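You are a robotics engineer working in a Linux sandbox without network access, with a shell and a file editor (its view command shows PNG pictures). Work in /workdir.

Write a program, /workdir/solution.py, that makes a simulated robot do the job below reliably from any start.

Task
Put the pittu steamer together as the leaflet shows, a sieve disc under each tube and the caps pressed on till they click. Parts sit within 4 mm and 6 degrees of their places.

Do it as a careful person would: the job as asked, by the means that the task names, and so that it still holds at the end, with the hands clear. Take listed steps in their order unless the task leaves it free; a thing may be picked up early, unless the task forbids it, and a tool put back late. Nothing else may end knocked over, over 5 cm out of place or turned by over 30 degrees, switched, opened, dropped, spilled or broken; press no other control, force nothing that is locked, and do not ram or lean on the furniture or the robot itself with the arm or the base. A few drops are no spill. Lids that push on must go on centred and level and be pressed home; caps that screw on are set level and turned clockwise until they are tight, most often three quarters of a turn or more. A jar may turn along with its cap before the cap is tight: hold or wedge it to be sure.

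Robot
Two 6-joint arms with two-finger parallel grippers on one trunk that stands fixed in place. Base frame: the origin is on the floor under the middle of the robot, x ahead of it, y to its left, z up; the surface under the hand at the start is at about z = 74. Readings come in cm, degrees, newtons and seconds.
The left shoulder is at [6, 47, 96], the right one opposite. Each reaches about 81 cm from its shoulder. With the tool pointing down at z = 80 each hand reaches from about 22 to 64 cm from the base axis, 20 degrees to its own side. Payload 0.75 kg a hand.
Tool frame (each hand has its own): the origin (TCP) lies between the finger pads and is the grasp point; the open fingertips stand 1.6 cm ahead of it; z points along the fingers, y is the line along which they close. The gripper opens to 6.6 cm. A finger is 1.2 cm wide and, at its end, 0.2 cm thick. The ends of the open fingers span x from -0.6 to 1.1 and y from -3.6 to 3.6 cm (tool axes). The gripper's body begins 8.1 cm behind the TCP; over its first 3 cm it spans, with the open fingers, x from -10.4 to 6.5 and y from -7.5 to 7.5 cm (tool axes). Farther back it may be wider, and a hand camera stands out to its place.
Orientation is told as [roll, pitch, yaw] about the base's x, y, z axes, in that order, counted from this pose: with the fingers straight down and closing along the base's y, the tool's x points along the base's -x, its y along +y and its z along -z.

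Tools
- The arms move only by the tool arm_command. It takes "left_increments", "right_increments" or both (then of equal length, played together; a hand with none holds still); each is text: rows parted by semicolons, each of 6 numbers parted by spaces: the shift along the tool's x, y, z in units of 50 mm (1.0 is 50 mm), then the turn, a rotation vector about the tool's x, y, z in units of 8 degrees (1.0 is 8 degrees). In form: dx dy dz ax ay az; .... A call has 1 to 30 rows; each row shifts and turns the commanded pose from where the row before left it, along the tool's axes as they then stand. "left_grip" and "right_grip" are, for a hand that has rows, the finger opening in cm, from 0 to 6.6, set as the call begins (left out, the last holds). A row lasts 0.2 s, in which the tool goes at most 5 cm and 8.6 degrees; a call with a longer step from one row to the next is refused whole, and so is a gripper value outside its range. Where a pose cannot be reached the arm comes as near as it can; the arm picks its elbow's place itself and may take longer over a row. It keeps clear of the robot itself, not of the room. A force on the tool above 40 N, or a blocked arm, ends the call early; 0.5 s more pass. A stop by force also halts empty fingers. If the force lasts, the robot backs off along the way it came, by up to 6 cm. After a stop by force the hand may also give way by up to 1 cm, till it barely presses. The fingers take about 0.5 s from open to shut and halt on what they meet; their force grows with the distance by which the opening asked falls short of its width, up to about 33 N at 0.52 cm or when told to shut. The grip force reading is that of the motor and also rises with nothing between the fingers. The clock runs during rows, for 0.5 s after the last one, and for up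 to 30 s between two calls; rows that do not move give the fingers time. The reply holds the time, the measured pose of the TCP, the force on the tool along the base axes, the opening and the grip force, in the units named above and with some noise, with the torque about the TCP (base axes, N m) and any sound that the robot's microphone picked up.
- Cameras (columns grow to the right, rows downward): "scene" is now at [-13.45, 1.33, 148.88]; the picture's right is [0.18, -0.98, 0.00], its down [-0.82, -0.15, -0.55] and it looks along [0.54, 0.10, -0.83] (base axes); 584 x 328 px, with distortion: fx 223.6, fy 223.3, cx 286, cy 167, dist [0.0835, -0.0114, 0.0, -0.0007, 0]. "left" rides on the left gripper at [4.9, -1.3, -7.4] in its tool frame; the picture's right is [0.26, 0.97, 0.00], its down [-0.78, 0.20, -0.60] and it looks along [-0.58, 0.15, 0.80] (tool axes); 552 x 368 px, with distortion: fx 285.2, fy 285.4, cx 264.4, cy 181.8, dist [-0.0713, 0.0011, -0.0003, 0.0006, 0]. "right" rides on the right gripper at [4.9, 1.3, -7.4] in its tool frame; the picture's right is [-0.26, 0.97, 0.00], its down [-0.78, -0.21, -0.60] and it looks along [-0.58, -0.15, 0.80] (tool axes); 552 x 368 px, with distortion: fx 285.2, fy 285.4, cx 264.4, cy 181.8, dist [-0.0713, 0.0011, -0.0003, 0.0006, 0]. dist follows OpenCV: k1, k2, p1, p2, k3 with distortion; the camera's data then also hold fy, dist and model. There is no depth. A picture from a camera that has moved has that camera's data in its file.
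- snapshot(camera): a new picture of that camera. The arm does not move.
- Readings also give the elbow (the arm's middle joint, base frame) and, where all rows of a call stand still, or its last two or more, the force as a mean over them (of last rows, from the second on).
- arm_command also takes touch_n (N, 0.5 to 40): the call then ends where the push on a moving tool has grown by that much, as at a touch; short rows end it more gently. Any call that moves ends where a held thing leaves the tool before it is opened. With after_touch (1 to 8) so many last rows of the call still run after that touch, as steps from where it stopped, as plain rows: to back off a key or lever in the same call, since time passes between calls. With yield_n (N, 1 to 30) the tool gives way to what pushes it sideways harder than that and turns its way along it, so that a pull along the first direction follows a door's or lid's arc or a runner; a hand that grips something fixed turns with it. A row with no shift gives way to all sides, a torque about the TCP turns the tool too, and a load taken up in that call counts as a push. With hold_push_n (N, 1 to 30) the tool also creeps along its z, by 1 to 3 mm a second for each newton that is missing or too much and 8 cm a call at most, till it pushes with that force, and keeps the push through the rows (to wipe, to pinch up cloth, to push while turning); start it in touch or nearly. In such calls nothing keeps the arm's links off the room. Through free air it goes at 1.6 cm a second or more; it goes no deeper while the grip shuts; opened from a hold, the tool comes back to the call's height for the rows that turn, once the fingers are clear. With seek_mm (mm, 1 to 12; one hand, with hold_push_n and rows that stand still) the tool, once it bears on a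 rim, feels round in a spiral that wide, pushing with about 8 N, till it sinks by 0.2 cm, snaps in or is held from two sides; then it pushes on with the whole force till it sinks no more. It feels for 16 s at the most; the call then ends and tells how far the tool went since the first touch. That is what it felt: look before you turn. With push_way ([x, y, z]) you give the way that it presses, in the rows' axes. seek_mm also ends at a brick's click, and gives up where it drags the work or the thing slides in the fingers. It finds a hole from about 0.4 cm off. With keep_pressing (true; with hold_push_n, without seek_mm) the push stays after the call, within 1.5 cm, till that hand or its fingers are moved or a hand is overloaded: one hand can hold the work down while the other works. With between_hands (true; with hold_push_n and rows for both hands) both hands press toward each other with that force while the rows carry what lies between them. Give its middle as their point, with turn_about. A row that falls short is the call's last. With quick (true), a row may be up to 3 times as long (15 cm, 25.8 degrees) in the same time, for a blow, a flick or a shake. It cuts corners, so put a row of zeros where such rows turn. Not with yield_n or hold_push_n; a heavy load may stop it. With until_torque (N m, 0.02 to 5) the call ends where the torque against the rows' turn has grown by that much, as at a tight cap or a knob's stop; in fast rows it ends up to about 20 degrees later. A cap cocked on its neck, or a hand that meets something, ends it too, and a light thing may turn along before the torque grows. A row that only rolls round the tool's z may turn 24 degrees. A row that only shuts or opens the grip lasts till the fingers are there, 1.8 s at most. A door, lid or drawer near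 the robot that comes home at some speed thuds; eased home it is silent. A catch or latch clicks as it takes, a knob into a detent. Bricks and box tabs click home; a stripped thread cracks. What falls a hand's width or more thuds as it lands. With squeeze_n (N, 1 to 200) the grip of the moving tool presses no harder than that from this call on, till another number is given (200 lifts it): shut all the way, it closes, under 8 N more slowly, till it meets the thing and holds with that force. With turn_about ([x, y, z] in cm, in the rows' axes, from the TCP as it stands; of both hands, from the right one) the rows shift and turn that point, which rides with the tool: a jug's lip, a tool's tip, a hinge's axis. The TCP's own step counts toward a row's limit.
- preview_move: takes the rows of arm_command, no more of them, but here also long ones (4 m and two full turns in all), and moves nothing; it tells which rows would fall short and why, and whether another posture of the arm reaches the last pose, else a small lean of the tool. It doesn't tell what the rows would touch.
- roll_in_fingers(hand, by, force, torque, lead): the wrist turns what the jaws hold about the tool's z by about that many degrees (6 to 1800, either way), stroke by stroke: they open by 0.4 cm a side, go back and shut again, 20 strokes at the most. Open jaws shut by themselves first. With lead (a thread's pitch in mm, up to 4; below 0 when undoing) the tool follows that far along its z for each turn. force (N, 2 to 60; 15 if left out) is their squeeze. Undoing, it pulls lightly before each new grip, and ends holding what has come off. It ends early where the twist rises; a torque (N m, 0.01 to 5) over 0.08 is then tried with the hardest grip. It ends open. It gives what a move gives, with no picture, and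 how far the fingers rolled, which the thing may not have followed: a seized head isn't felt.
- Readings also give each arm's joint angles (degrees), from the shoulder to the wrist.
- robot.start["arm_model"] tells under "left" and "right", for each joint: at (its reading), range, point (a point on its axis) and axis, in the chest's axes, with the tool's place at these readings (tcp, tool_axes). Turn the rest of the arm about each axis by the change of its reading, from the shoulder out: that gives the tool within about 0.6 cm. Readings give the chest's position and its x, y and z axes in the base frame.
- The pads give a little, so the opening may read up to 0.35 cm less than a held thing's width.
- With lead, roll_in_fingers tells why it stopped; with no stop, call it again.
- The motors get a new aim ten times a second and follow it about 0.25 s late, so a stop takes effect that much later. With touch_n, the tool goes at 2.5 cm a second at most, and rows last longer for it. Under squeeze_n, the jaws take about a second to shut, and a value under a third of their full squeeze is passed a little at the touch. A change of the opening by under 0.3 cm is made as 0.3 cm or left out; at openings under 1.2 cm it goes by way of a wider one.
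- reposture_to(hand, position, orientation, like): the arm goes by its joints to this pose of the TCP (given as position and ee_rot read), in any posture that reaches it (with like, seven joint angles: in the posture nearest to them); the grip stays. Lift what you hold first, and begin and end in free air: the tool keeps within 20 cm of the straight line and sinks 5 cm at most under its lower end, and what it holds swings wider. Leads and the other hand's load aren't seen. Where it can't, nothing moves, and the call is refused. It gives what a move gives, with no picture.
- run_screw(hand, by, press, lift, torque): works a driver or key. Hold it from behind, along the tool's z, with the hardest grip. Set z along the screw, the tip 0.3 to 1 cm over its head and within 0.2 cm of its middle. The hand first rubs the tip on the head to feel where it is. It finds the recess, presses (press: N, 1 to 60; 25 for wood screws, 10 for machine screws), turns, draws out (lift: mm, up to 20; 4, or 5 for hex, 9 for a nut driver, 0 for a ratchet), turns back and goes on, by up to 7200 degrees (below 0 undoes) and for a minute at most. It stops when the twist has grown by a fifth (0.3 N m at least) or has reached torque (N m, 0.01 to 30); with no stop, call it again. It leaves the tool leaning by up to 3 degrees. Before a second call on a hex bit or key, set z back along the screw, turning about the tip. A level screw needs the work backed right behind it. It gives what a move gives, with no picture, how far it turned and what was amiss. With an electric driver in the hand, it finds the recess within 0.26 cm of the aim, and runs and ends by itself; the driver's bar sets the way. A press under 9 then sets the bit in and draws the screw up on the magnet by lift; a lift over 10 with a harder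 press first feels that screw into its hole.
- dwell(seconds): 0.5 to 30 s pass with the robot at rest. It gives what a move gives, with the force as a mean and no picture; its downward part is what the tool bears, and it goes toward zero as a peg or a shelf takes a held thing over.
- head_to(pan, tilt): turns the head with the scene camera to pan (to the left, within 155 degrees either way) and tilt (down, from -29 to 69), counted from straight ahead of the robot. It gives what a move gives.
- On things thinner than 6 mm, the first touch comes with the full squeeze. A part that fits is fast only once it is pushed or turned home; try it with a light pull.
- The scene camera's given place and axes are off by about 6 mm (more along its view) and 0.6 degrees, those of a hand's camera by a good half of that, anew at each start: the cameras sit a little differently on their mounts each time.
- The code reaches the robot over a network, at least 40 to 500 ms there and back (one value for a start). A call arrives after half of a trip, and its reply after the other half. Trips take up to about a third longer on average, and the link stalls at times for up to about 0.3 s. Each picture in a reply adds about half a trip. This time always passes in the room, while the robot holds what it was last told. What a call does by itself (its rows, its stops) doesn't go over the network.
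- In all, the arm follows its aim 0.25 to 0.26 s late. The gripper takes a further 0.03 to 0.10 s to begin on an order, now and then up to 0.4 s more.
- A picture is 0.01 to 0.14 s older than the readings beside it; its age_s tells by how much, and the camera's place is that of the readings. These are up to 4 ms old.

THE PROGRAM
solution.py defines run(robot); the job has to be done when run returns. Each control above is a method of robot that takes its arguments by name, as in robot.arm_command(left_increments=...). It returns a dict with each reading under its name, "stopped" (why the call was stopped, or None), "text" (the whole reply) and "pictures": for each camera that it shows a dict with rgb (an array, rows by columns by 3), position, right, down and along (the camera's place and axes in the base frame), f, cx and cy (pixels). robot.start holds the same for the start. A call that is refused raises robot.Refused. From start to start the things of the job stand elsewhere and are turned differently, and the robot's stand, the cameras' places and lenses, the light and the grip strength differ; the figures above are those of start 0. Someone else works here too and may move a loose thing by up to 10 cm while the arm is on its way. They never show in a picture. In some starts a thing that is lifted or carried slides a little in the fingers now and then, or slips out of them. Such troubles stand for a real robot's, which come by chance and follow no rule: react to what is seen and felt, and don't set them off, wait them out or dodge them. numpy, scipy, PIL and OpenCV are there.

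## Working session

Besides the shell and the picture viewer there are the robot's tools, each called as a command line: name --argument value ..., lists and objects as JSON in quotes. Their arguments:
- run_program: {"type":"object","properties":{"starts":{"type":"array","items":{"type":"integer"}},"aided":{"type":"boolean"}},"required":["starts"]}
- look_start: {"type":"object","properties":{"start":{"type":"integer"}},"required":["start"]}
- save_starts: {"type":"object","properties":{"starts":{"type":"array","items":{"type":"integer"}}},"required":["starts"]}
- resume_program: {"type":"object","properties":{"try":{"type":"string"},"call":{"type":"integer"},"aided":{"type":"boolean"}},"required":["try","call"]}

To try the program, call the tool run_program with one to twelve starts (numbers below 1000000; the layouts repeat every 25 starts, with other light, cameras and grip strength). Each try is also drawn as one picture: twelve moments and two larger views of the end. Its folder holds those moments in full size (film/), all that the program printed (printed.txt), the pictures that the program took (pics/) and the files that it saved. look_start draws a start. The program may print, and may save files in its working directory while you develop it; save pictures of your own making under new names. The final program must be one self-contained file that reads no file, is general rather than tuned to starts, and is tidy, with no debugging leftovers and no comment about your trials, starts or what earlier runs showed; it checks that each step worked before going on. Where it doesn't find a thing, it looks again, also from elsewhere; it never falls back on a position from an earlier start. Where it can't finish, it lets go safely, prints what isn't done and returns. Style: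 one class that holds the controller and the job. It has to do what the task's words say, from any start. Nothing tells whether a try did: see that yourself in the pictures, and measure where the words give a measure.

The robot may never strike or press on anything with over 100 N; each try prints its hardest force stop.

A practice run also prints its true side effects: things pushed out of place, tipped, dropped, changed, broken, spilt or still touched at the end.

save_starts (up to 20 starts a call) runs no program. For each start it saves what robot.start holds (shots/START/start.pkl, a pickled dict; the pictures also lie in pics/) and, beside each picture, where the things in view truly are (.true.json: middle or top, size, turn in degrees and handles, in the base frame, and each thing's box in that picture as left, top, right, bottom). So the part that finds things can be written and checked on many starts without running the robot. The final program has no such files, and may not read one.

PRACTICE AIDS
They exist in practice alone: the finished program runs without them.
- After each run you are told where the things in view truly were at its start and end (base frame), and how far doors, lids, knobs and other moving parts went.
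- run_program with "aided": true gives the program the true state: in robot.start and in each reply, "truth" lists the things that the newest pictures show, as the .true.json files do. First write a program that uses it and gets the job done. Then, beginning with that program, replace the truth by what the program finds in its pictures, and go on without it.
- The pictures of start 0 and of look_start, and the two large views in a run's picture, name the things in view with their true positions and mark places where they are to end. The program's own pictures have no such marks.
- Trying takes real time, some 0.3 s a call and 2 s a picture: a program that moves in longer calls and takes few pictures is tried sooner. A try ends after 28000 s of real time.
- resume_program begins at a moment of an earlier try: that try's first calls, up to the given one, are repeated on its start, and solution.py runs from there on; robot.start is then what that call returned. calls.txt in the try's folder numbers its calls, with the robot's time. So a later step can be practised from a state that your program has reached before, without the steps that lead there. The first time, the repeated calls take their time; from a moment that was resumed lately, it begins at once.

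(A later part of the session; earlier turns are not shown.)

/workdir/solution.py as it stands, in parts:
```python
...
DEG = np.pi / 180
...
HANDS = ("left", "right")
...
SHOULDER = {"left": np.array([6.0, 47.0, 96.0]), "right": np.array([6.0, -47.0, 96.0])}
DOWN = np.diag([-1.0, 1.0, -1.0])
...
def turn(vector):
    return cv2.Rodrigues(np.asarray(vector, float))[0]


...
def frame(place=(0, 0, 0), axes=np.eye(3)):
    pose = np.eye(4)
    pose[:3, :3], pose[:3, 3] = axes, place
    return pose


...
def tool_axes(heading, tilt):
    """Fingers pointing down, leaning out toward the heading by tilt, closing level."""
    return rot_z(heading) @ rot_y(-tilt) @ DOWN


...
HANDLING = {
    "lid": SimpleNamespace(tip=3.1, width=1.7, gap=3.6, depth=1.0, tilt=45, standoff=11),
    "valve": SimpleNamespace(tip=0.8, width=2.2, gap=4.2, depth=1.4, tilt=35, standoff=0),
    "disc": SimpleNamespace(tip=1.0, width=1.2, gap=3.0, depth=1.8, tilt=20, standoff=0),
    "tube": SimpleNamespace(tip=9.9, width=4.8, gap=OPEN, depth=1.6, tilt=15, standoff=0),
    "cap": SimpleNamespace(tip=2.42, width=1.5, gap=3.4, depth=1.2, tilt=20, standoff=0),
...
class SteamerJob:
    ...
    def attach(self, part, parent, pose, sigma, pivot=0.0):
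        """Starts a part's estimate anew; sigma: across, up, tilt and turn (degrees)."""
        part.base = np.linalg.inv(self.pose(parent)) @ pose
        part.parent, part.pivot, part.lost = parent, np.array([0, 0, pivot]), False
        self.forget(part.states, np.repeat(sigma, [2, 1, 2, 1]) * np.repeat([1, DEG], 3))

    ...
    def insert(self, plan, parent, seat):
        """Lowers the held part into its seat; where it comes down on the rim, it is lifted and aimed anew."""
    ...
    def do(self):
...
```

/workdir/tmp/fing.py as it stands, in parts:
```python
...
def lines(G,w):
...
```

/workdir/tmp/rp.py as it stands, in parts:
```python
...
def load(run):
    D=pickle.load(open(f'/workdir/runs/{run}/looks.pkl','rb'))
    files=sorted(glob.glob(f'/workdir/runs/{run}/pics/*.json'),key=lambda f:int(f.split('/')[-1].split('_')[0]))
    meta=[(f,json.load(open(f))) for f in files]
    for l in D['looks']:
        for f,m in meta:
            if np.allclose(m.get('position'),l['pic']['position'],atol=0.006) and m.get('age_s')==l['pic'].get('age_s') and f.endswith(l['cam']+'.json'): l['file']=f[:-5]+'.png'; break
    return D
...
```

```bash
        start, friction = self.q[hand], self.friction[hand]
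        command, rows = forward(hand, start + friction.lag), []
        for q, lead in zip([*joints, joints[-1]], [*leads, leads[-1]]):
            step = np.linalg.inv(command) @ forward(hand, q + lead)
            row = np.r_[step[:3, 3] / 5, rotvec(step[:3, :3]) / (8 * DEG)]
            parts = 1 + int(max(np.linalg.norm(row[:3]), np.linalg.norm(row[3:])) / 0.98)
            rows += [" ".join(f"{value:.5f}" for value in row / parts)] * parts
            command = command @ step
        for chunk in np.array_split(rows, (len(rows) + 29) // 30):
            order = {hand + "_increments": "; ".join(chunk)} | ({} if grip is None else {hand + "_grip": grip})
            self.take_reading(self.robot.arm_command(**order))
            if self.reading["stopped"] or "out of reach" in self.reading["text"]:
                friction.lag = np.zeros(6)
                raise RuntimeError(f"the {hand} arm was stopped: {self.reading['stopped'] or 'out of reach'}")
        friction.lag = joints[-1] + leads[-1] - self.q[hand]
        if not contact:
            self.learn_friction(hand, self.q[hand] - start, leads[-1])

    def follow(self, hand, poses, **options):
        friction = self.friction[hand]
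        joints, leads = [self.q[hand]], [friction.lag]
        for pose in poses:
            joints.append(self.joints_for(hand, pose))
            leads.append(np.clip(leads[-1] + (joints[-1] - joints[-2]) * friction.band / (0.1 * DEG),
                                 -friction.band, friction.band))
        self.play(hand, joints[1:], leads[1:], **options)

    def move(self, hand, pose, **options):
        self.follow(hand, self.route(hand, self.pose(hand), pose), **options)

    def creep(self, hand, pose, point=PINCH, **options):
        """A short, exact move of a point of the tool frame; friction is taken up before it starts."""
        start, friction = self.q[hand], self.friction[hand]
        goal = self.joints_for(hand, pose)
        wanted, q = apply(forward(hand, goal), point), goal.copy()
        q[3:] = np.where(abs(goal - start)[3:] < 0.5 * DEG, start[3:], goal[3:])
        for _ in range(2):
            q[:3] += np.linalg.solve(jacobian(hand, q, point)[:, :3], wanted - apply(forward(hand, q), point))
        change = np.where(abs(q - start) < 0.05 * DEG, 0, q - start)
        lead = friction.band * np.sign(change)
        count = int(np.clip(3 + abs(change).max() / DEG, 4, 12))
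        joints = [start] * 2 + [start + change * (1 - t ** 1.7) for t in np.linspace(1, 0, count + 1)[1:]]
        self.play(hand, joints, [(friction.lag + lead) / 2] + [lead] * (count + 1), **options)

    def push(self, hand, force, point):
        """Adds a straight downward force at a point of the tool frame, without moving it."""
        q, lag = self.q[hand], self.friction[hand].lag
        more = jacobian(hand, q, point).T @ (0, 0, -force) / STIFFNESS
        self.play(hand, [q] * 6, [lag + more * min(n / 4, 1) for n in range(1, 7)], contact=True)

    def miss(self, hand, pose, point=PINCH):
        return apply(self.pose(hand), point) - apply(pose, point)

    def set_grip(self, hand, opening):
        self.play(hand, [self.q[hand]], [self.friction[hand].lag], opening, contact=True)
        return self.reading[hand + "_width"]

    # ------------------------------------------------------------ keeping clear

    def columns(self, without=(), extra=()):
        """The table and the parts that stand on it, as upright columns (x, y, radius, top)."""
        found = [(0, 0, 500, TABLE - 0.3), *extra]
        for part in self.parts:
            if part.base is not None and part.parent not in HANDS and not any(part is p for p in without):
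                pose = self.pose(part)
                for x, y, _, top, radius, _ in part.shape.solids:
                    centre = apply(pose, np.array([x, y, top]))
                    found.append((*centre[:2], radius, centre[2]))
        return np.array(found)

    def held(self, hand):
        return next((part for part in self.parts if part.parent == hand), None)

    def room(self, hand, pose, points, columns, margin=0.0):
        """Clearance of the hand and forearm at a pose; -inf where the arm cannot take it."""
        q = self.joints_for(hand, pose)
        if not within_limits(q, margin):
            return -np.inf
        points = np.vstack([apply(pose, points), forearm_points(hand, q)])
        return min(clearance(points, columns),
                   map_coordinates(self.clutter, (points - GRID[0]).T, order=1, mode="nearest").min())

    def leaned(self, hand, pose):
        """The pose, leaned about the fingertips as far as the arm needs to reach it."""
        across = rot_z(bearing(hand, pose[:3, 3])) @ (0, -1, 0)
        for lean in sorted(np.arange(-40, 70, 2) * DEG, key=abs):
            result = nudge(np.r_[0, 0, 0, lean * across], pose[:3, 3]) @ pose
            if within_limits(self.joints_for(hand, result)):
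                return result
        return pose

    def route(self, hand, start, end):
        return [self.leaned(hand, pose) for pose in sweep(hand, start, end)]

    def travel(self, hand, goal, **options):
        """Up, across and down to a pose, on the shortest of some routes that keeps clear."""
        start, columns, part = self.pose(hand), self.columns(), self.held(hand)
        points = hand_points(hand, max(self.reading[hand + "_width"], options.get("grip", 0)))
        if part:
            foot = np.vstack([ring(part.shape.radius, 24), ring(part.shape.radius / 2, 8)])
            points = np.vstack([points, apply(np.linalg.inv(start) @ self.pose(part), foot)])

        def shifted(pose, height, reach):
            offset = pose[:2, 3] - SHOULDER[hand][:2]
            return frame((*(unit(offset) * min(reach - np.linalg.norm(offset), 0)), height - pose[2, 3])) @ pose

        first, last = (self.room(hand, self.leaned(hand, end), points, columns) - 0.3 for end in (start, goal))

        def shortfall(pose):
            near = [room + 0.4 * np.linalg.norm(pose[:3, 3] - end[:3, 3]) for room, end in ((first, start), (last, goal))]
            return min(2.5, *near) - self.room(hand, pose, points, columns)

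        routes = []
        for height in max(start[2, 3], goal[2, 3]) + np.array([0, 2, 4, 7, 10, 14, 18, 23, 28, 34]):
            for reach in (99, 50, 44, 38, 30):
                corners = [start, shifted(start, height, 99), shifted(start, height, reach),
                           shifted(goal, height, reach), shifted(goal, height, 99), goal]
                legs = [(a, b) for a, b in zip(corners, corners[1:]) if abs(a - b).max() > 1e-3]
                routes.append((sum(np.linalg.norm(a[:3, 3] - b[:3, 3]) + 1 for a, b in legs), legs))
        least, best = np.inf, []
        for _, legs in sorted(routes, key=lambda route: route[0]):
            worst = 0
            for pose in (self.leaned(hand, pose) for a, b in legs for pose in sweep(hand, a, b)):
                worst = max(worst, shortfall(pose))
                if worst >= least:
                    break
            else:
                least, best = worst, legs
                if not least:
                    break
        self.note("travel", hand, round(first, 1), round(last, 1), "short", round(least, 1), len(best))
        if least > 2:
            raise RuntimeError(f"the {hand} hand found no clear way")
        for _, end in best:
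            self.move(hand, end, **options)

    # ------------------------------------------------------------ planning

    def stance_costs(self, hand, kind, place, tilt, columns):
        """What speaks against holding a part at this place with this tilt, for each swing of the tool."""
        costs, points = [], hand_points(hand, HANDLING[kind].gap)
        for swing in SWINGS:
            pose = grasp_pose(kind, place, bearing(hand, place) + swing, tilt)
            room = self.room(hand, pose, points, columns, 1.0)
            if room > 0.2:
                room = min(room, self.room(hand, raised(pose, HANDLING[kind].depth + 1), points, columns, 1.0),
                           self.room(hand, backed(pose, 6), points, columns))
            costs.append(abs(swing) / (30 * DEG) + 2 * max(2 - room, 0) ** 2 if room > 0.2 else np.inf)
        return np.array(costs)

    def plan_carry(self, hand, part, source, target, columns, final, tilts=range(0, 56, 5)):
        """Cheapest way for one hand to take a part from source to target (finally, or onto the table)."""
        best = SimpleNamespace(cost=np.inf)
        for tilt in tilts:
            cost = tilt / 10 + (max(tilt - HANDLING[part.kind].tilt, 0) / 2 if final else 0)
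            if cost > best.cost:
                break
            take = self.stance_costs(hand, part.kind, source, tilt * DEG, columns)
            if np.isfinite(take).any():
                costs = cost + take[:, None] + self.stance_costs(hand, part.kind, target, tilt * DEG, columns)
                if final and part is self.lid:  # one socket should end nearest to the shoulder
                    socket = np.arctan2(*self.pose(part)[1::-1, 0]) - bearing(hand, source)
                    costs += 1 + np.cos(3 * (socket + SWINGS - SWINGS[:, None]))
                i, k = np.unravel_index(costs.argmin(), costs.shape)
                if costs[i, k] < best.cost:
                    best = SimpleNamespace(cost=costs[i, k], part=part, hand=hand, tilt=tilt * DEG, take=SWINGS[i],
                                           put=SWINGS[k], source=source, target=target, final=final)
        return best

    def least_tilt(self, hand, kind, place):
        for tilt in range(0, 56, 5):
            pose = grasp_pose(kind, place, bearing(hand, place), tilt * DEG)
            if all(within_limits(self.joints_for(hand, raised(pose, up)), 1.0) for up in (0, HANDLING[kind].depth + 1)):
                return tilt
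        return 99

    def free_spots(self, part, extra=()):
        """Places on the table where a part could stand, each with the room left round it."""
        columns, found = self.columns([part], extra)[1:], []
        for cell in 2 * np.argwhere(self.leeway[::2, ::2] > part.shape.radius + 2):
            spot = GRID[0] + (*cell, 0)
            found.append((spot, clearance(spot[None] - (0, 0, 50), columns) - part.shape.radius))
        return [(spot, room) for spot, room in found if room > 1.5]

    def plan_relay(self, part, parent, target, future=(), avoid=()):
        """Cheapest way to set a part down where a hand can take it on to the target. future: columns
        that will have come up by then; avoid: columns where it must not be set down."""
        columns, later = self.columns([part]), self.columns([part, parent], future)
        source, kind, options = self.place(part), part.kind, []
        final = {hand: self.least_tilt(hand, kind, target) for hand in HANDS}
        first = {hand: self.least_tilt(hand, kind, source) for hand in HANDS}
        for spot, room in self.free_spots(part, avoid):
            tilts = {hand: self.least_tilt(hand, kind, spot) for hand in HANDS}
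            second, builder = min((max(final[hand], tilts[hand]), hand) for hand in HANDS)
            crowding = max(4.5 - room, 0) + np.linalg.norm(spot - source) / 40 + (second - min(final.values())) / 5
            for hand in HANDS:
                tilt = max(first[hand], tilts[hand])
                if max(tilt, second) < 56:
                    options.append((crowding + (tilt + second) / 10, crowding, spot, hand, tilt, builder, second))
        best = SimpleNamespace(cost=np.inf)
        for bound, crowding, spot, hand, tilt, builder, second in sorted(options, key=lambda option: option[0])[:60]:
            if bound + 0.3 > best.cost:
                break
            plan = self.plan_carry(hand, part, source, spot, columns, False, range(tilt, min(tilt + 21, 56), 5))
            if plan.cost < best.cost:
                plan.cost += crowding + self.plan_carry(builder, part, spot, target, later, True,
                                                        range(second, min(second + 11, 56), 5)).cost
                best = min(best, plan, key=lambda p: p.cost)
        return best

    def loose(self, kind=None):
        return [part for part in self.parts[1:] if kind in (None, part.kind) and not part.lost and part.seat is None]

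    def plan_step(self, kind, parent, target):
        """The next carry that brings a part of this kind to, or nearer to, the target."""
        plans = [SimpleNamespace(cost=np.inf)]
        plans += [self.plan_carry(hand, part, self.place(part), target, self.columns([part, parent]), True)
                  for part in self.loose(kind) for hand in HANDS]
        needed = max(min(self.least_tilt(hand, kind, target) for hand in HANDS) - HANDLING[kind].tilt, 0)
        if min(plan.cost for plan in plans) > 4 + 0.6 * needed + 6 * (kind == "lid"):
            for part in self.loose(kind):
                plans.append(self.plan_relay(part, parent, target))
                plans[-1].cost += 1
        return min(plans, key=lambda plan: plan.cost)
EOF
cat > src/d_job.py <<'EOF'

    # ------------------------------------------------------------ finding everything

    def station(self, hand, bearing_, reach, height, swing=0):
        """An upright tool pose; the bearing counts from straight ahead toward the robot's middle."""
        heading = SIDE[hand] * bearing_ * DEG
        return frame(SHOULDER[hand] * (1, 1, 0) + rot_z(heading) @ (reach, 0, height),
                     tool_axes(heading + SIDE[hand] * swing * DEG, 0))

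    def park(self, hand):
        if np.linalg.norm(self.place(hand) - self.station(hand, *PARK)[:3, 3]) > 5:
            self.travel(hand, self.station(hand, *PARK))

    def make_way_for(self, hand):
        self.park(HANDS[hand == "left"])

    def map_table(self, views):
        """How far the table is bare round each cell, and how near foreign things are to each point
        above it, from where the pictures show wood. Wide things are taken to be tall."""
        size = GRID[1][:2]
        cells = GRID[0] + np.argwhere(np.ones((*size, 1)))
        votes, levels = np.zeros(len(cells)), np.ones((3, len(cells)), bool)
        for view, camera in views:
            pixels = project(view.lens, camera, cells)
            weight = lookup(view.clear, pixels) * ~self.covered(cells + (0, 0, 0.1), camera[:3, 3])
            votes += weight * (lookup(view.wood, pixels) - 0.55) / np.linalg.norm(cells - camera[:3, 3], axis=1) ** 2
            for level in (1, 2):
                levels[level] &= ~lookup(view.wood, project(view.lens, camera, cells + (0, 0, 2 * level)))
        known = np.array([(*self.place(part)[:2], part.shape.radius) for part in self.parts if not part.lost])
        ours = (np.hypot(cells[:, :1] - known[:, 0], cells[:, 1:2] - known[:, 1]) < known[:, 2] + 1.5).any(1)
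        bare = ((votes > 0) | ours).reshape(size).astype(np.uint8)
        bare = np.maximum(bare, ~cv2.dilate(cv2.erode(1 - bare, np.ones((2, 2))), np.ones((5, 5))) & 1)
        table = np.uint8(cells[:, 0] > 60).reshape(size)
        cv2.fillConvexPoly(table, cv2.convexHull(cv2.findNonZero(cv2.erode(bare, np.ones((5, 5))))), 1)
        foreign = table > bare
        tops = np.clip(3 * distance_transform_edt(foreign), 2.5 * np.cumprod(levels, 0).sum(0).reshape(size), 27)
        self.clutter = distance_transform_edt(np.arange(GRID[1][2]) >= (tops * foreign)[..., None]) - 1
        self.leeway = distance_transform_edt(np.pad(bare, 1))[1:-1, 1:-1]

    def prepare(self):
        """Parks both hands; the fingers in their pictures tell how the cameras sit."""
        for hand in HANDS:
            pictures = [self.robot.start["pictures"][hand]]
            for pose in (raised(self.pose(hand), max(PARK[2] - self.place(hand)[2], 0)), self.station(hand, *PARK)):
                self.move(hand, pose, grip=OPEN)
                pictures.append(self.robot.snapshot(camera=hand)["pictures"][hand])
            self.mount[hand] = fit_mount(hand, pictures, self.reading[hand + "_width"])
        self.take_reading(self.robot.head_to(pan=8, tilt=48))

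    def survey(self, shift=(0, 0, 0, 0)):
        """Looks over the whole table with all cameras, from stations shifted by so much."""
        if self.pot.lost:
            self.look("scene")
        views = []
        for hand in HANDS:
            self.make_way_for(hand)
            for station in STATIONS[hand]:
                self.travel(hand, self.station(hand, *np.add(station, shift)), grip=OPEN)
                views.append((self.look(hand), self.camera_pose(hand)))
        if not self.pot.lost:
            self.map_table(views)

    def look_around(self, part):
        """Looks for a lost part round its last place, from several sides."""
        place = self.place(part)
        hand = min(HANDS, key=lambda h: np.linalg.norm(place - SHOULDER[h]))
        reach, heading = np.linalg.norm((place - SHOULDER[hand])[:2]), SIDE[hand] * bearing(hand, place) / DEG
        height = max(self.columns()[:, 3].max() + 6, 98)
        self.make_way_for(hand)
        for aside, short, swing in ((0, 7, 0), (-12, 0, 30), (12, 0, -30), (0, 15, 0)):
            if part.lost:
                self.travel(hand, self.station(hand, heading + aside, np.clip(reach - short, 24, 56), height, swing),
                            grip=OPEN)
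                self.look(hand)

    def find_all(self):
        """Looks until the place of every part is known."""
        for part in self.parts:
            if part.lost and part.base is not None:
                self.look_around(part)
        for shift in ((0, 0, 0, 0), (-8, 5, 0, 15), (8, -4, 0, -20)):
            if any(part.lost for part in self.parts):
                self.survey(shift)

    # ------------------------------------------------------------ handling a part

    def grips(self, hand, part):
        return abs(self.reading[hand + "_width"] - HANDLING[part.kind].width + 0.15) < 0.45

    def pick(self, plan):
        hand, part, how = plan.hand, plan.part, HANDLING[plan.part.kind]

        def aim():
            return grasp_pose(part.kind, self.place(part), bearing(hand, self.place(part)) + plan.take, plan.tilt)

        self.make_way_for(hand)
        self.travel(hand, backed(aim(), 6), grip=max(how.gap, 4.4))
        for distance in (6, 1.5):
            if distance < 6:
                self.move(hand, backed(aim(), distance), grip=how.gap)
            self.look(hand)
            part.lost = not part.seen
            if part.lost or np.linalg.norm(self.place(part) - plan.source) > 1.5:
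                raise RuntimeError(f"the {part.kind} is not where it was")
        for _ in range(3):
            self.creep(hand, aim())
            self.note("pickmiss", self.miss(hand, aim()))
            if np.linalg.norm(self.miss(hand, aim())) < 0.2:
                break
        self.set_grip(hand, 0)
        self.note("grip", part.kind, self.reading[hand + "_width"], self.reading[hand + "_gripper_force"])
        if not self.grips(hand, part):
            self.set_grip(hand, how.gap)
            self.loosen(part, (0.5, 0, 0, 0))
            raise RuntimeError(f"the fingers missed the {part.kind}")
        pose, closing = self.pose(part), self.pose(hand)[:3, 1]
        pose[:3, 3] += closing * (closing @ (self.place(hand) - pose[:3, 3] - (0, 0, how.tip)))
        self.attach(part, hand, pose, (0.1, 0.1, 2, 2 * (part is self.lid)), how.tip + 0.5)
        self.move(hand, raised(self.pose(hand), 2.5))
        self.watch(hand)

    def watch(self, hand):
        """Measures how the held part sits in the fingers; it may have slid."""
        part = self.held(hand)
        for spread in ((0.02, 0.4, 1, 0), (0.3, 0.8, 8, 5 * (part is self.lid))):
            if not self.grips(hand, part):
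                break
            self.loosen(part, spread)
            self.look(hand)
            if part.seen:
                return
        raise RuntimeError(f"the {part.kind} has slipped")

    def aim_held(self, plan, target):
        """Tool pose that stands the held part upright on the target."""
        tool, pose = self.pose(plan.hand), self.pose(plan.part)
        level = turn(np.cross(pose[:3, 2], (0, 0, 1)))
        closing = level @ tool[:3, 1]
        spin = bearing(plan.hand, target) + plan.put - np.arctan2(-closing[0], closing[1])
        return frame(target, rot_z(spin) @ level) @ frame(-pose[:3, 3]) @ tool

    def foot(self, hand):
        return apply(np.linalg.inv(self.pose(hand)), self.place(self.held(hand)))

    def release(self, hand, parent, height):
        """Lets the held part go; it comes to stand upright at this height."""
        part = self.held(hand)
        pose = self.pose(part)
        self.set_grip(hand, HANDLING[part.kind].gap)
        spread = (0.2, 0.03, 0.2) if parent is None else (0.15, 0.15, 2)
        self.attach(part, parent, frame((*pose[:2, 3], height), rot_z(np.arctan2(pose[1, 0], pose[0, 0]))),
                    (*spread, 2 * (part is self.lid)))
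        self.move(hand, backed(self.pose(hand), 4.5))
        self.look(hand)

    def set_down(self, plan):
        hand = plan.hand
        self.travel(hand, self.aim_held(plan, plan.target + (0, 0, 2)))
        self.watch(hand)
        for _ in range(2):
            self.creep(hand, self.aim_held(plan, plan.target), self.foot(hand), contact=True)
            self.note("down", self.place(plan.part) - plan.target, self.reading[hand + "_ft_force"])
            if self.place(plan.part)[2] < TABLE + 0.2:
                break
        self.release(hand, None, TABLE)

    def insert(self, plan, parent, seat):
        """Lowers the held part into its seat; where it comes down on the rim, it is lifted and aimed anew."""
        hand, part, how = plan.hand, plan.part, HANDLING[plan.part.kind]

        def aim(height, short=0.0):
            target = apply(self.pose(parent), seat)
            return self.aim_held(plan, target + (0, 0, height) - rot_z(bearing(hand, target) + plan.put) @ (short, 0, 0))

        def lower(height, **options):
            self.creep(hand, aim(height), self.foot(hand), **options)
            self.note("lower", round(height, 2), self.miss(hand, aim(height), self.foot(hand)), self.reading[hand + "_ft_force"])
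            return self.miss(hand, aim(height), self.foot(hand))

        self.travel(hand, aim(how.depth + 2.5, how.standoff))
        self.watch(hand)
        if not parent.seen:
            raise RuntimeError(f"the {parent.kind} is not where it was")
        self.clicked = False
        for _ in range(5):
            self.move(hand, aim(how.depth + 1.5))
            lower(how.depth + 0.7)
            self.watch(hand)
            miss = self.miss(hand, aim(how.depth + 0.5), self.foot(hand))
            for _ in range(4):
                if np.hypot(*miss[:2]) > 0.09 or miss[2] > 0.4:
                    miss = lower(how.depth + 0.5)
            if lower(how.depth - 0.5, contact=True)[2] < 0.28 and lower(0.05, contact=True)[2] < 0.28:
                break
        else:
            raise RuntimeError(f"the {part.kind} does not go in")
        if part.kind == "cap":
            self.press(hand)
        self.release(hand, parent, apply(self.pose(parent), seat)[2])
        relative = np.linalg.inv(self.pose(parent)) @ self.pose(part)
        self.note("seated", part.seen, part.missed, relative[:3, 3] - seat, np.arccos(min(1, relative[2, 2])) / DEG)
        if part.missed or np.linalg.norm(relative[:3, 3] - seat) > 0.4 or relative[2, 2] < np.cos(6 * DEG):
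            raise RuntimeError(f"the {part.kind} does not sit in its place")
        part.seat = seat

    def press(self, hand):
        """Presses the held cap down, harder step by step, until it clicks."""
        for force in (12, 18, 24, 29, 33):
            if not self.clicked:
                before = self.place(hand)  # dev
                self.push(hand, force - self.reading[hand + "_ft_force"][2], self.foot(hand))
                self.note("push", force, self.place(hand) - before, self.reading[hand + "_ft_force"], self.reading[hand + "_wrist_torque"], self.clicked)
        q = self.q[hand]
        self.play(hand, [q] * 3, [self.friction[hand].lag * t for t in (0.7, 0.4, 0.1)], contact=True)
        if not self.clicked:
            raise RuntimeError("the cap did not click")

    def recover(self, plan):
        """After a mishap: a part still held is put back, and the hand draws off."""
        hand, part = plan.hand, plan.part
        if part.parent == hand and self.grips(hand, part):
            plan.target, plan.put = plan.source, plan.take
            self.set_down(plan)
            return
        if part.parent == hand:
            self.attach(part, None, frame((*self.place(part)[:2], TABLE)), (1, 1, 1, 0))
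            part.lost = True
        self.move(hand, backed(self.pose(hand), 5))

    # ------------------------------------------------------------ the job

    def assemble(self, kind, parent, seat):
        """Brings a part of this kind to the seat on its parent."""
        trouble = "no hand can reach it"
        for _ in range(7):
            self.find_all()
            if parent.lost or not self.loose(kind):
                raise RuntimeError(f"no {parent.kind if parent.lost else kind} was found")
            plan = self.plan_step(kind, parent, apply(self.pose(parent), seat))
            self.note("plan", kind, {k: v for k, v in vars(plan).items() if k != "part"})
            if not np.isfinite(plan.cost):
                break
            try:
                self.pick(plan)
                if plan.final:
                    self.insert(plan, parent, seat)
                    return plan.part
                self.set_down(plan)
            except RuntimeError as mishap:
                trouble = str(mishap)
                self.note("MISHAP", trouble)
                self.recover(plan)
        raise RuntimeError(f"a {kind} could not be put in: {trouble}")

    def do(self):
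        self.prepare()
        self.assemble("lid", self.pot, np.array([0, 0, 8.0]))
        self.assemble("valve", self.lid, np.array([0, 0, 4.8]))
        shoulder = min(SHOULDER.values(), key=lambda place: np.linalg.norm(self.place(self.lid) - place))
        sockets = sorted(SOCKETS, key=lambda at: -np.linalg.norm(apply(self.pose(self.lid), np.r_[at, 0]) - shoulder))
        for at in sockets:
            self.assemble("disc", self.lid, np.r_[at, 1.18])
        tubes = [self.assemble("tube", self.lid, np.r_[at, 1.38]) for at in sockets]
        for tube in tubes:
            self.assemble("cap", tube, np.array([0, 0, 11.3]))
        for hand in HANDS:
            self.park(hand)
EOF
cat > src/z_dev.py <<'EOF'


import pickle, copy, traceback, time
np.set_printoptions(precision=2, suppress=True, linewidth=200)
NAME={'steamer pot':'pot','steamer lid':'lid','valve weight':'valve','sieve disc':'disc','pittu tube':'tube','tube cap':'cap'}
SteamerJob.note=lambda *a:None
class Spy:
    def __init__(s,r): s.r=r; s.start=r.start; s.Refused=getattr(r,'Refused',Exception); s.n=0; s.truth=None; s.say=None
    def __getattr__(s,k):
        def f(**a):
            s.n+=1; o=getattr(s.r,k)(**a)
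            if k=='snapshot':
                s.truth=o.get('truth'); s.pic={a:b for a,b in o['pictures'][a['camera']].items() if a!='rgb'}
            extra=[l for l in o['text'].split('\n') if not l.split(':')[0].startswith(('left_','right_','chest','head p')) and not l.startswith('t:') and l.strip() and 'joints allow' not in l and (k!='snapshot' or 'heard' in l)]
            if o['stopped'] or extra: s.say('  REPLY',k,o['stopped'],' | '.join(extra)[:400],o['left_width'],o['right_width'])
            return o
        return f
class Dev(SteamerJob):
    def __init__(s,robot):
        s.out=open('log.txt','w'); s.looks=[]; s.maps=[]
        super().__init__(Spy(robot)); s.robot.say=s.note
    def note(s,w,*a):
        if w=='fit': a=[' '.join('%s %.2f/%.1f'%(k,m or 0,sh) for k,m,sh in a[0])]
        if w=='plan': a=[a[0]]+['%s=%s'%(k,np.round(v/DEG) if k in('tilt','take','put') else np.round(v,1) if k in('cost','target','source') else v) for k,v in a[1].items()]+['cpu %.0f'%time.process_time()]
        if w=='grip': a=list(a)+[s.friction[h].band/DEG for h in HANDS]
        print('%3d'%s.robot.n,w,*[round(float(x),2) if isinstance(x,float) else x for x in a],file=s.out,flush=True)
    def map_table(s,views):
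        super().map_table(views); s.maps.append((len(s.looks),s.leeway.astype('f2'),s.clutter.astype('f2')))
    def look(s,camera,*a,**k):
        pre=pickle.dumps({k:v for k,v in vars(s).items() if k not in('out','looks','robot','reading','maps','clutter','leeway')})
        v=super().look(camera,*a,**k)
        s.looks.append(dict(n=s.robot.n,cam=camera,pre=pre,pic=s.robot.pic,truth=s.robot.truth,args=(a,k),reading={k:v for k,v in s.reading.items() if k not in('pictures','arm_model','truth')},post=[(p.kind,None if p.base is None else s.pose(p),p.lost,p.seen,p.seat,p.parent if p.parent in HANDS else None) for p in s.parts]))
        lost=[p.kind for p in s.parts if p.lost and p.base is not None]
        if lost: s.note('  LOST',lost)
        if s.robot.truth and not s.lid.lost:
            T=[t for t in s.robot.truth if t['name'] in NAME]; o=[]
            for p in s.parts:
                c=[t for t in T if NAME[t['name']]==p.kind]
                if p.base is None or not c or not(p.parent in HANDS or (p.parent is not None and p.seat is None) or p is s.pot): continue
                P=s.pose(p); mid=apply(P,np.array([0,0,p.shape.height/2])); t=min(c,key=lambda t:np.linalg.norm(mid-t['centre']))
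                if np.linalg.norm(mid-t['centre'])<5: o.append('%s%s%s t%s/%.0f e%s'%(p.kind,'*' if p.parent in HANDS else '',t['centre'],t['tilt'],np.degrees(np.arccos(min(1,P[2,2]))),mid-t['centre']))
                if p.parent in HANDS: o.append('in%s'%s.foot(p.parent))
            odd=['%s%s t%s'%(NAME[t['name']],t['centre'],t['tilt']) for t in T if t['tilt']>8]
            s.note('  true',' '.join(o),*(['ODD']+odd if odd else []))
        return v
def run(robot):
    j=Dev(robot)
    try: j.do(); j.note('DONE'); print('done')
    except Exception: j.note('EXC',traceback.format_exc()); print(traceback.format_exc()[-150:])
    finally:
        pickle.dump(dict(looks=j.looks,maps=j.maps),open('looks.pkl','wb')); print('cpu %.0f'%time.process_time())
EOF
sh build.sh; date
```

```text
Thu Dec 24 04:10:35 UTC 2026
```

```bash
cd /workdir; ls shots/0 shots/0/pics; cat tmp/lay.py | head -30; cat > tmp/fake.py <<'EOF'
"""kinematic dry run: fake.py RUN|start ..."""
import sys,pickle,glob,json,time,traceback,numpy as np
sys.path.insert(0,'/workdir')
import solution as S
from solution import *
class Fake:
    Refused=KeyError
    def __init__(s):
        s.P={h:frame(SHOULDER[h]*(1,1,0)+(26,0,108),tool_axes(0,0)) for h in HANDS}; s.w={h:6.6 for h in HANDS}; s.job=None; s.n=0
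        s.start=s.read()
    def read(s):
        r=dict(stopped=None,text='heard: snap')
        for h in HANDS:
            r[h+'_position']=s.P[h][:3,3]; r[h+'_ee_rot']=Rotation.from_matrix(s.P[h][:3,:3]@DOWN.T).as_euler('xyz',degrees=True)
            r[h+'_width']=s.w[h]; r[h+'_ft_force']=[0,0,0]; r[h+'_gripper_force']=0; r[h+'_wrist_torque']=[0,0,0]
        return r
    def arm_command(s,**a):
        s.n+=1
        for h in HANDS:
            if h+'_increments' in a:
                for row in a[h+'_increments'].split(';'):
                    v=np.array(row.split(),float); assert np.linalg.norm(v[:3])<=1 and np.linalg.norm(v[3:])<=1.07
                    s.P[h]=s.P[h]@frame(v[:3]*5,turn(v[3:]*8*DEG))
                if h+'_grip' in a: s.w[h]=a[h+'_grip'] or HANDLING[s.job.kind].width-0.1
        return s.read()
class J(SteamerJob):
    verbose=False
    def note(s,w,*a):
        if w=='plan':
            p=a[1]; s.kind=a[0]
            s.lines.append('%s %.1f'%(a[0],p['cost'])+(' %s t%.0f %+.0f/%+.0f%s'%(p['hand'][0],p['tilt']/DEG,p['take']/DEG,p['put']/DEG,'' if p['final'] else ' ->(%.0f,%.0f)'%tuple(p['target'][:2])) if 'hand' in p else ''))
        elif w=='MISHAP' or (w=='travel' and a[4]>0.5): s.lines.append('%s %s'%(w,a))
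        if s.verbose: print(w,*a)
    def pick(s,plan): s.kind=plan.part.kind; super().pick(plan)
    def learn_friction(s,*a): pass
    def prepare(s): pass
    def look(s,camera):
        for p in s.parts: p.seen=True
def make(arg):
    r=Fake(); j=J(r); r.job=j; j.lines=[]
    for h in HANDS: j.friction[h].band=np.zeros(6)+1e-9
    D=pickle.load(open(f'/workdir/runs/{arg}/looks.pkl','rb'))
    n,j.leeway,j.clutter=D['maps'][0] if 'maps' in D else (12,np.pad(np.full((40,80),9.),((10,22),(30,18))),j.clutter)
    j.clutter=j.clutter.astype(float)
    for p,(kind,pose,*_) in zip(j.parts,D['looks'][n-1]['post']): j.attach(p,None,pose,(0,0,0,0))
    return j
if __name__=='__main__':
    for arg in sys.argv[1:]:
        if arg=='-v': J.verbose=True; continue
        j=make(arg); t=time.time(); res='OK'
        try: j.do()
        except RuntimeError as e: res='FAIL '+str(e)
        print(arg,res,'calls',j.robot.n,'cpu %.0f'%(time.time()-t)); print('   ',' | '.join(j.lines),flush=True)
EOF
python3 tmp/fake.py 011_start0 011_start5
```

```text
shots/0:
pics
start.pkl

shots/0/pics:
000_left.json
000_left.png
000_left.true.json
000_right.json
000_right.png
000_right.true.json
000_scene.json
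000_scene.png
000_scene.true.json
import json,glob,pickle
for s in range(0,28):
    T={}
    for c in ('scene','left','right'):
        try: d=json.load(open(f'shots/{s}/pics/000_{c}.true.json'))
        except Exception as e: continue
        for t in d['things']:
            T[(t['name'],tuple(t['centre']))]=t
    out={}
    for (n,c),t in T.items():
        out.setdefault(n,[]).append((c[0],c[1]) if n!='steamer lid' else (c[0],c[1],t['yaw']))
    st=pickle.load(open(f'shots/{s}/start.pkl','rb'))
    print(s,'z',t['foot_top_z'][0],st['left_position'],st['right_position'],st['head pan, tilt'],st['pictures']['scene']['position'])
    for n in ('steamer pot','steamer lid','valve weight','sieve disc','pittu tube','tube cap','brass cockerel','five-armed crown'):
        print('    ',n,out.get(n))
011_start0 FAIL a cap could not be put in: the cap does not sit in its place calls 373 cpu 47
    lid 0.5 l t0 +0/+0 | valve 1.5 l t0 +0/+0 | disc 1.6 l t0 +0/+0 | disc 6.5 r t0 +0/+0 ->(26,-8) | disc 3.1 l t0 +0/-45 | disc 7.0 r t0 +45/+0 ->(30,-6) | disc 1.6 l t0 +0/+0 | tube 3.2 r t10 +0/+0 ->(32,0) | tube 0.5 l t5 +0/+0 | tube 5.9 r t35 +0/+0 ->(32,0) | tube 0.7 l t0 +0/+0 | tube 6.4 l t30 -45/+0 ->(58,24) | tube 0.5 l t0 +0/-15 | cap 1.5 l t15 +0/+0 | MISHAP ('the cap does not sit in its place',) | cap 1.0 l t10 +0/+0 | MISHAP ('the cap does not sit in its place',) | cap 1.0 l t10 +0/+0 | MISHAP ('the cap does not sit in its place',) | cap 1.0 l t10 +0/+0 | MISHAP ('the cap does not sit in its place',) | cap 1.0 l t10 +0/+0 | MISHAP ('the cap does not sit in its place',) | cap 1.0 l t10 +0/+0 | MISHAP ('the cap does not sit in its place',) | cap 1.0 l t10 +0/+0 | MISHAP ('the cap does not sit in its place',)
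011_start5 OK calls 220 cpu 15
    lid 0.6 l t0 -15/+0 | valve 1.5 l t0 +0/+0 | disc 3.6 l t0 +45/+15 | disc 3.8 l t10 +0/-30 | disc 8.6 l t25 +15/+0 | tube 0.0 l t0 +0/+0 | tube 0.6 l t0 +0/+0 | tube 4.3 r t25 +0/+0 ->(34,-2) | tube 0.0 l t0 +0/+0 | cap 1.0 l t10 +0/+0 | cap 1.3 r t0 +0/+0 ->(40,0) | cap 0.0 l t0 +0/+0 | cap 3.4 r t20 +0/+0 ->(46,4) | cap 0.0 l t0 +0/+0
```

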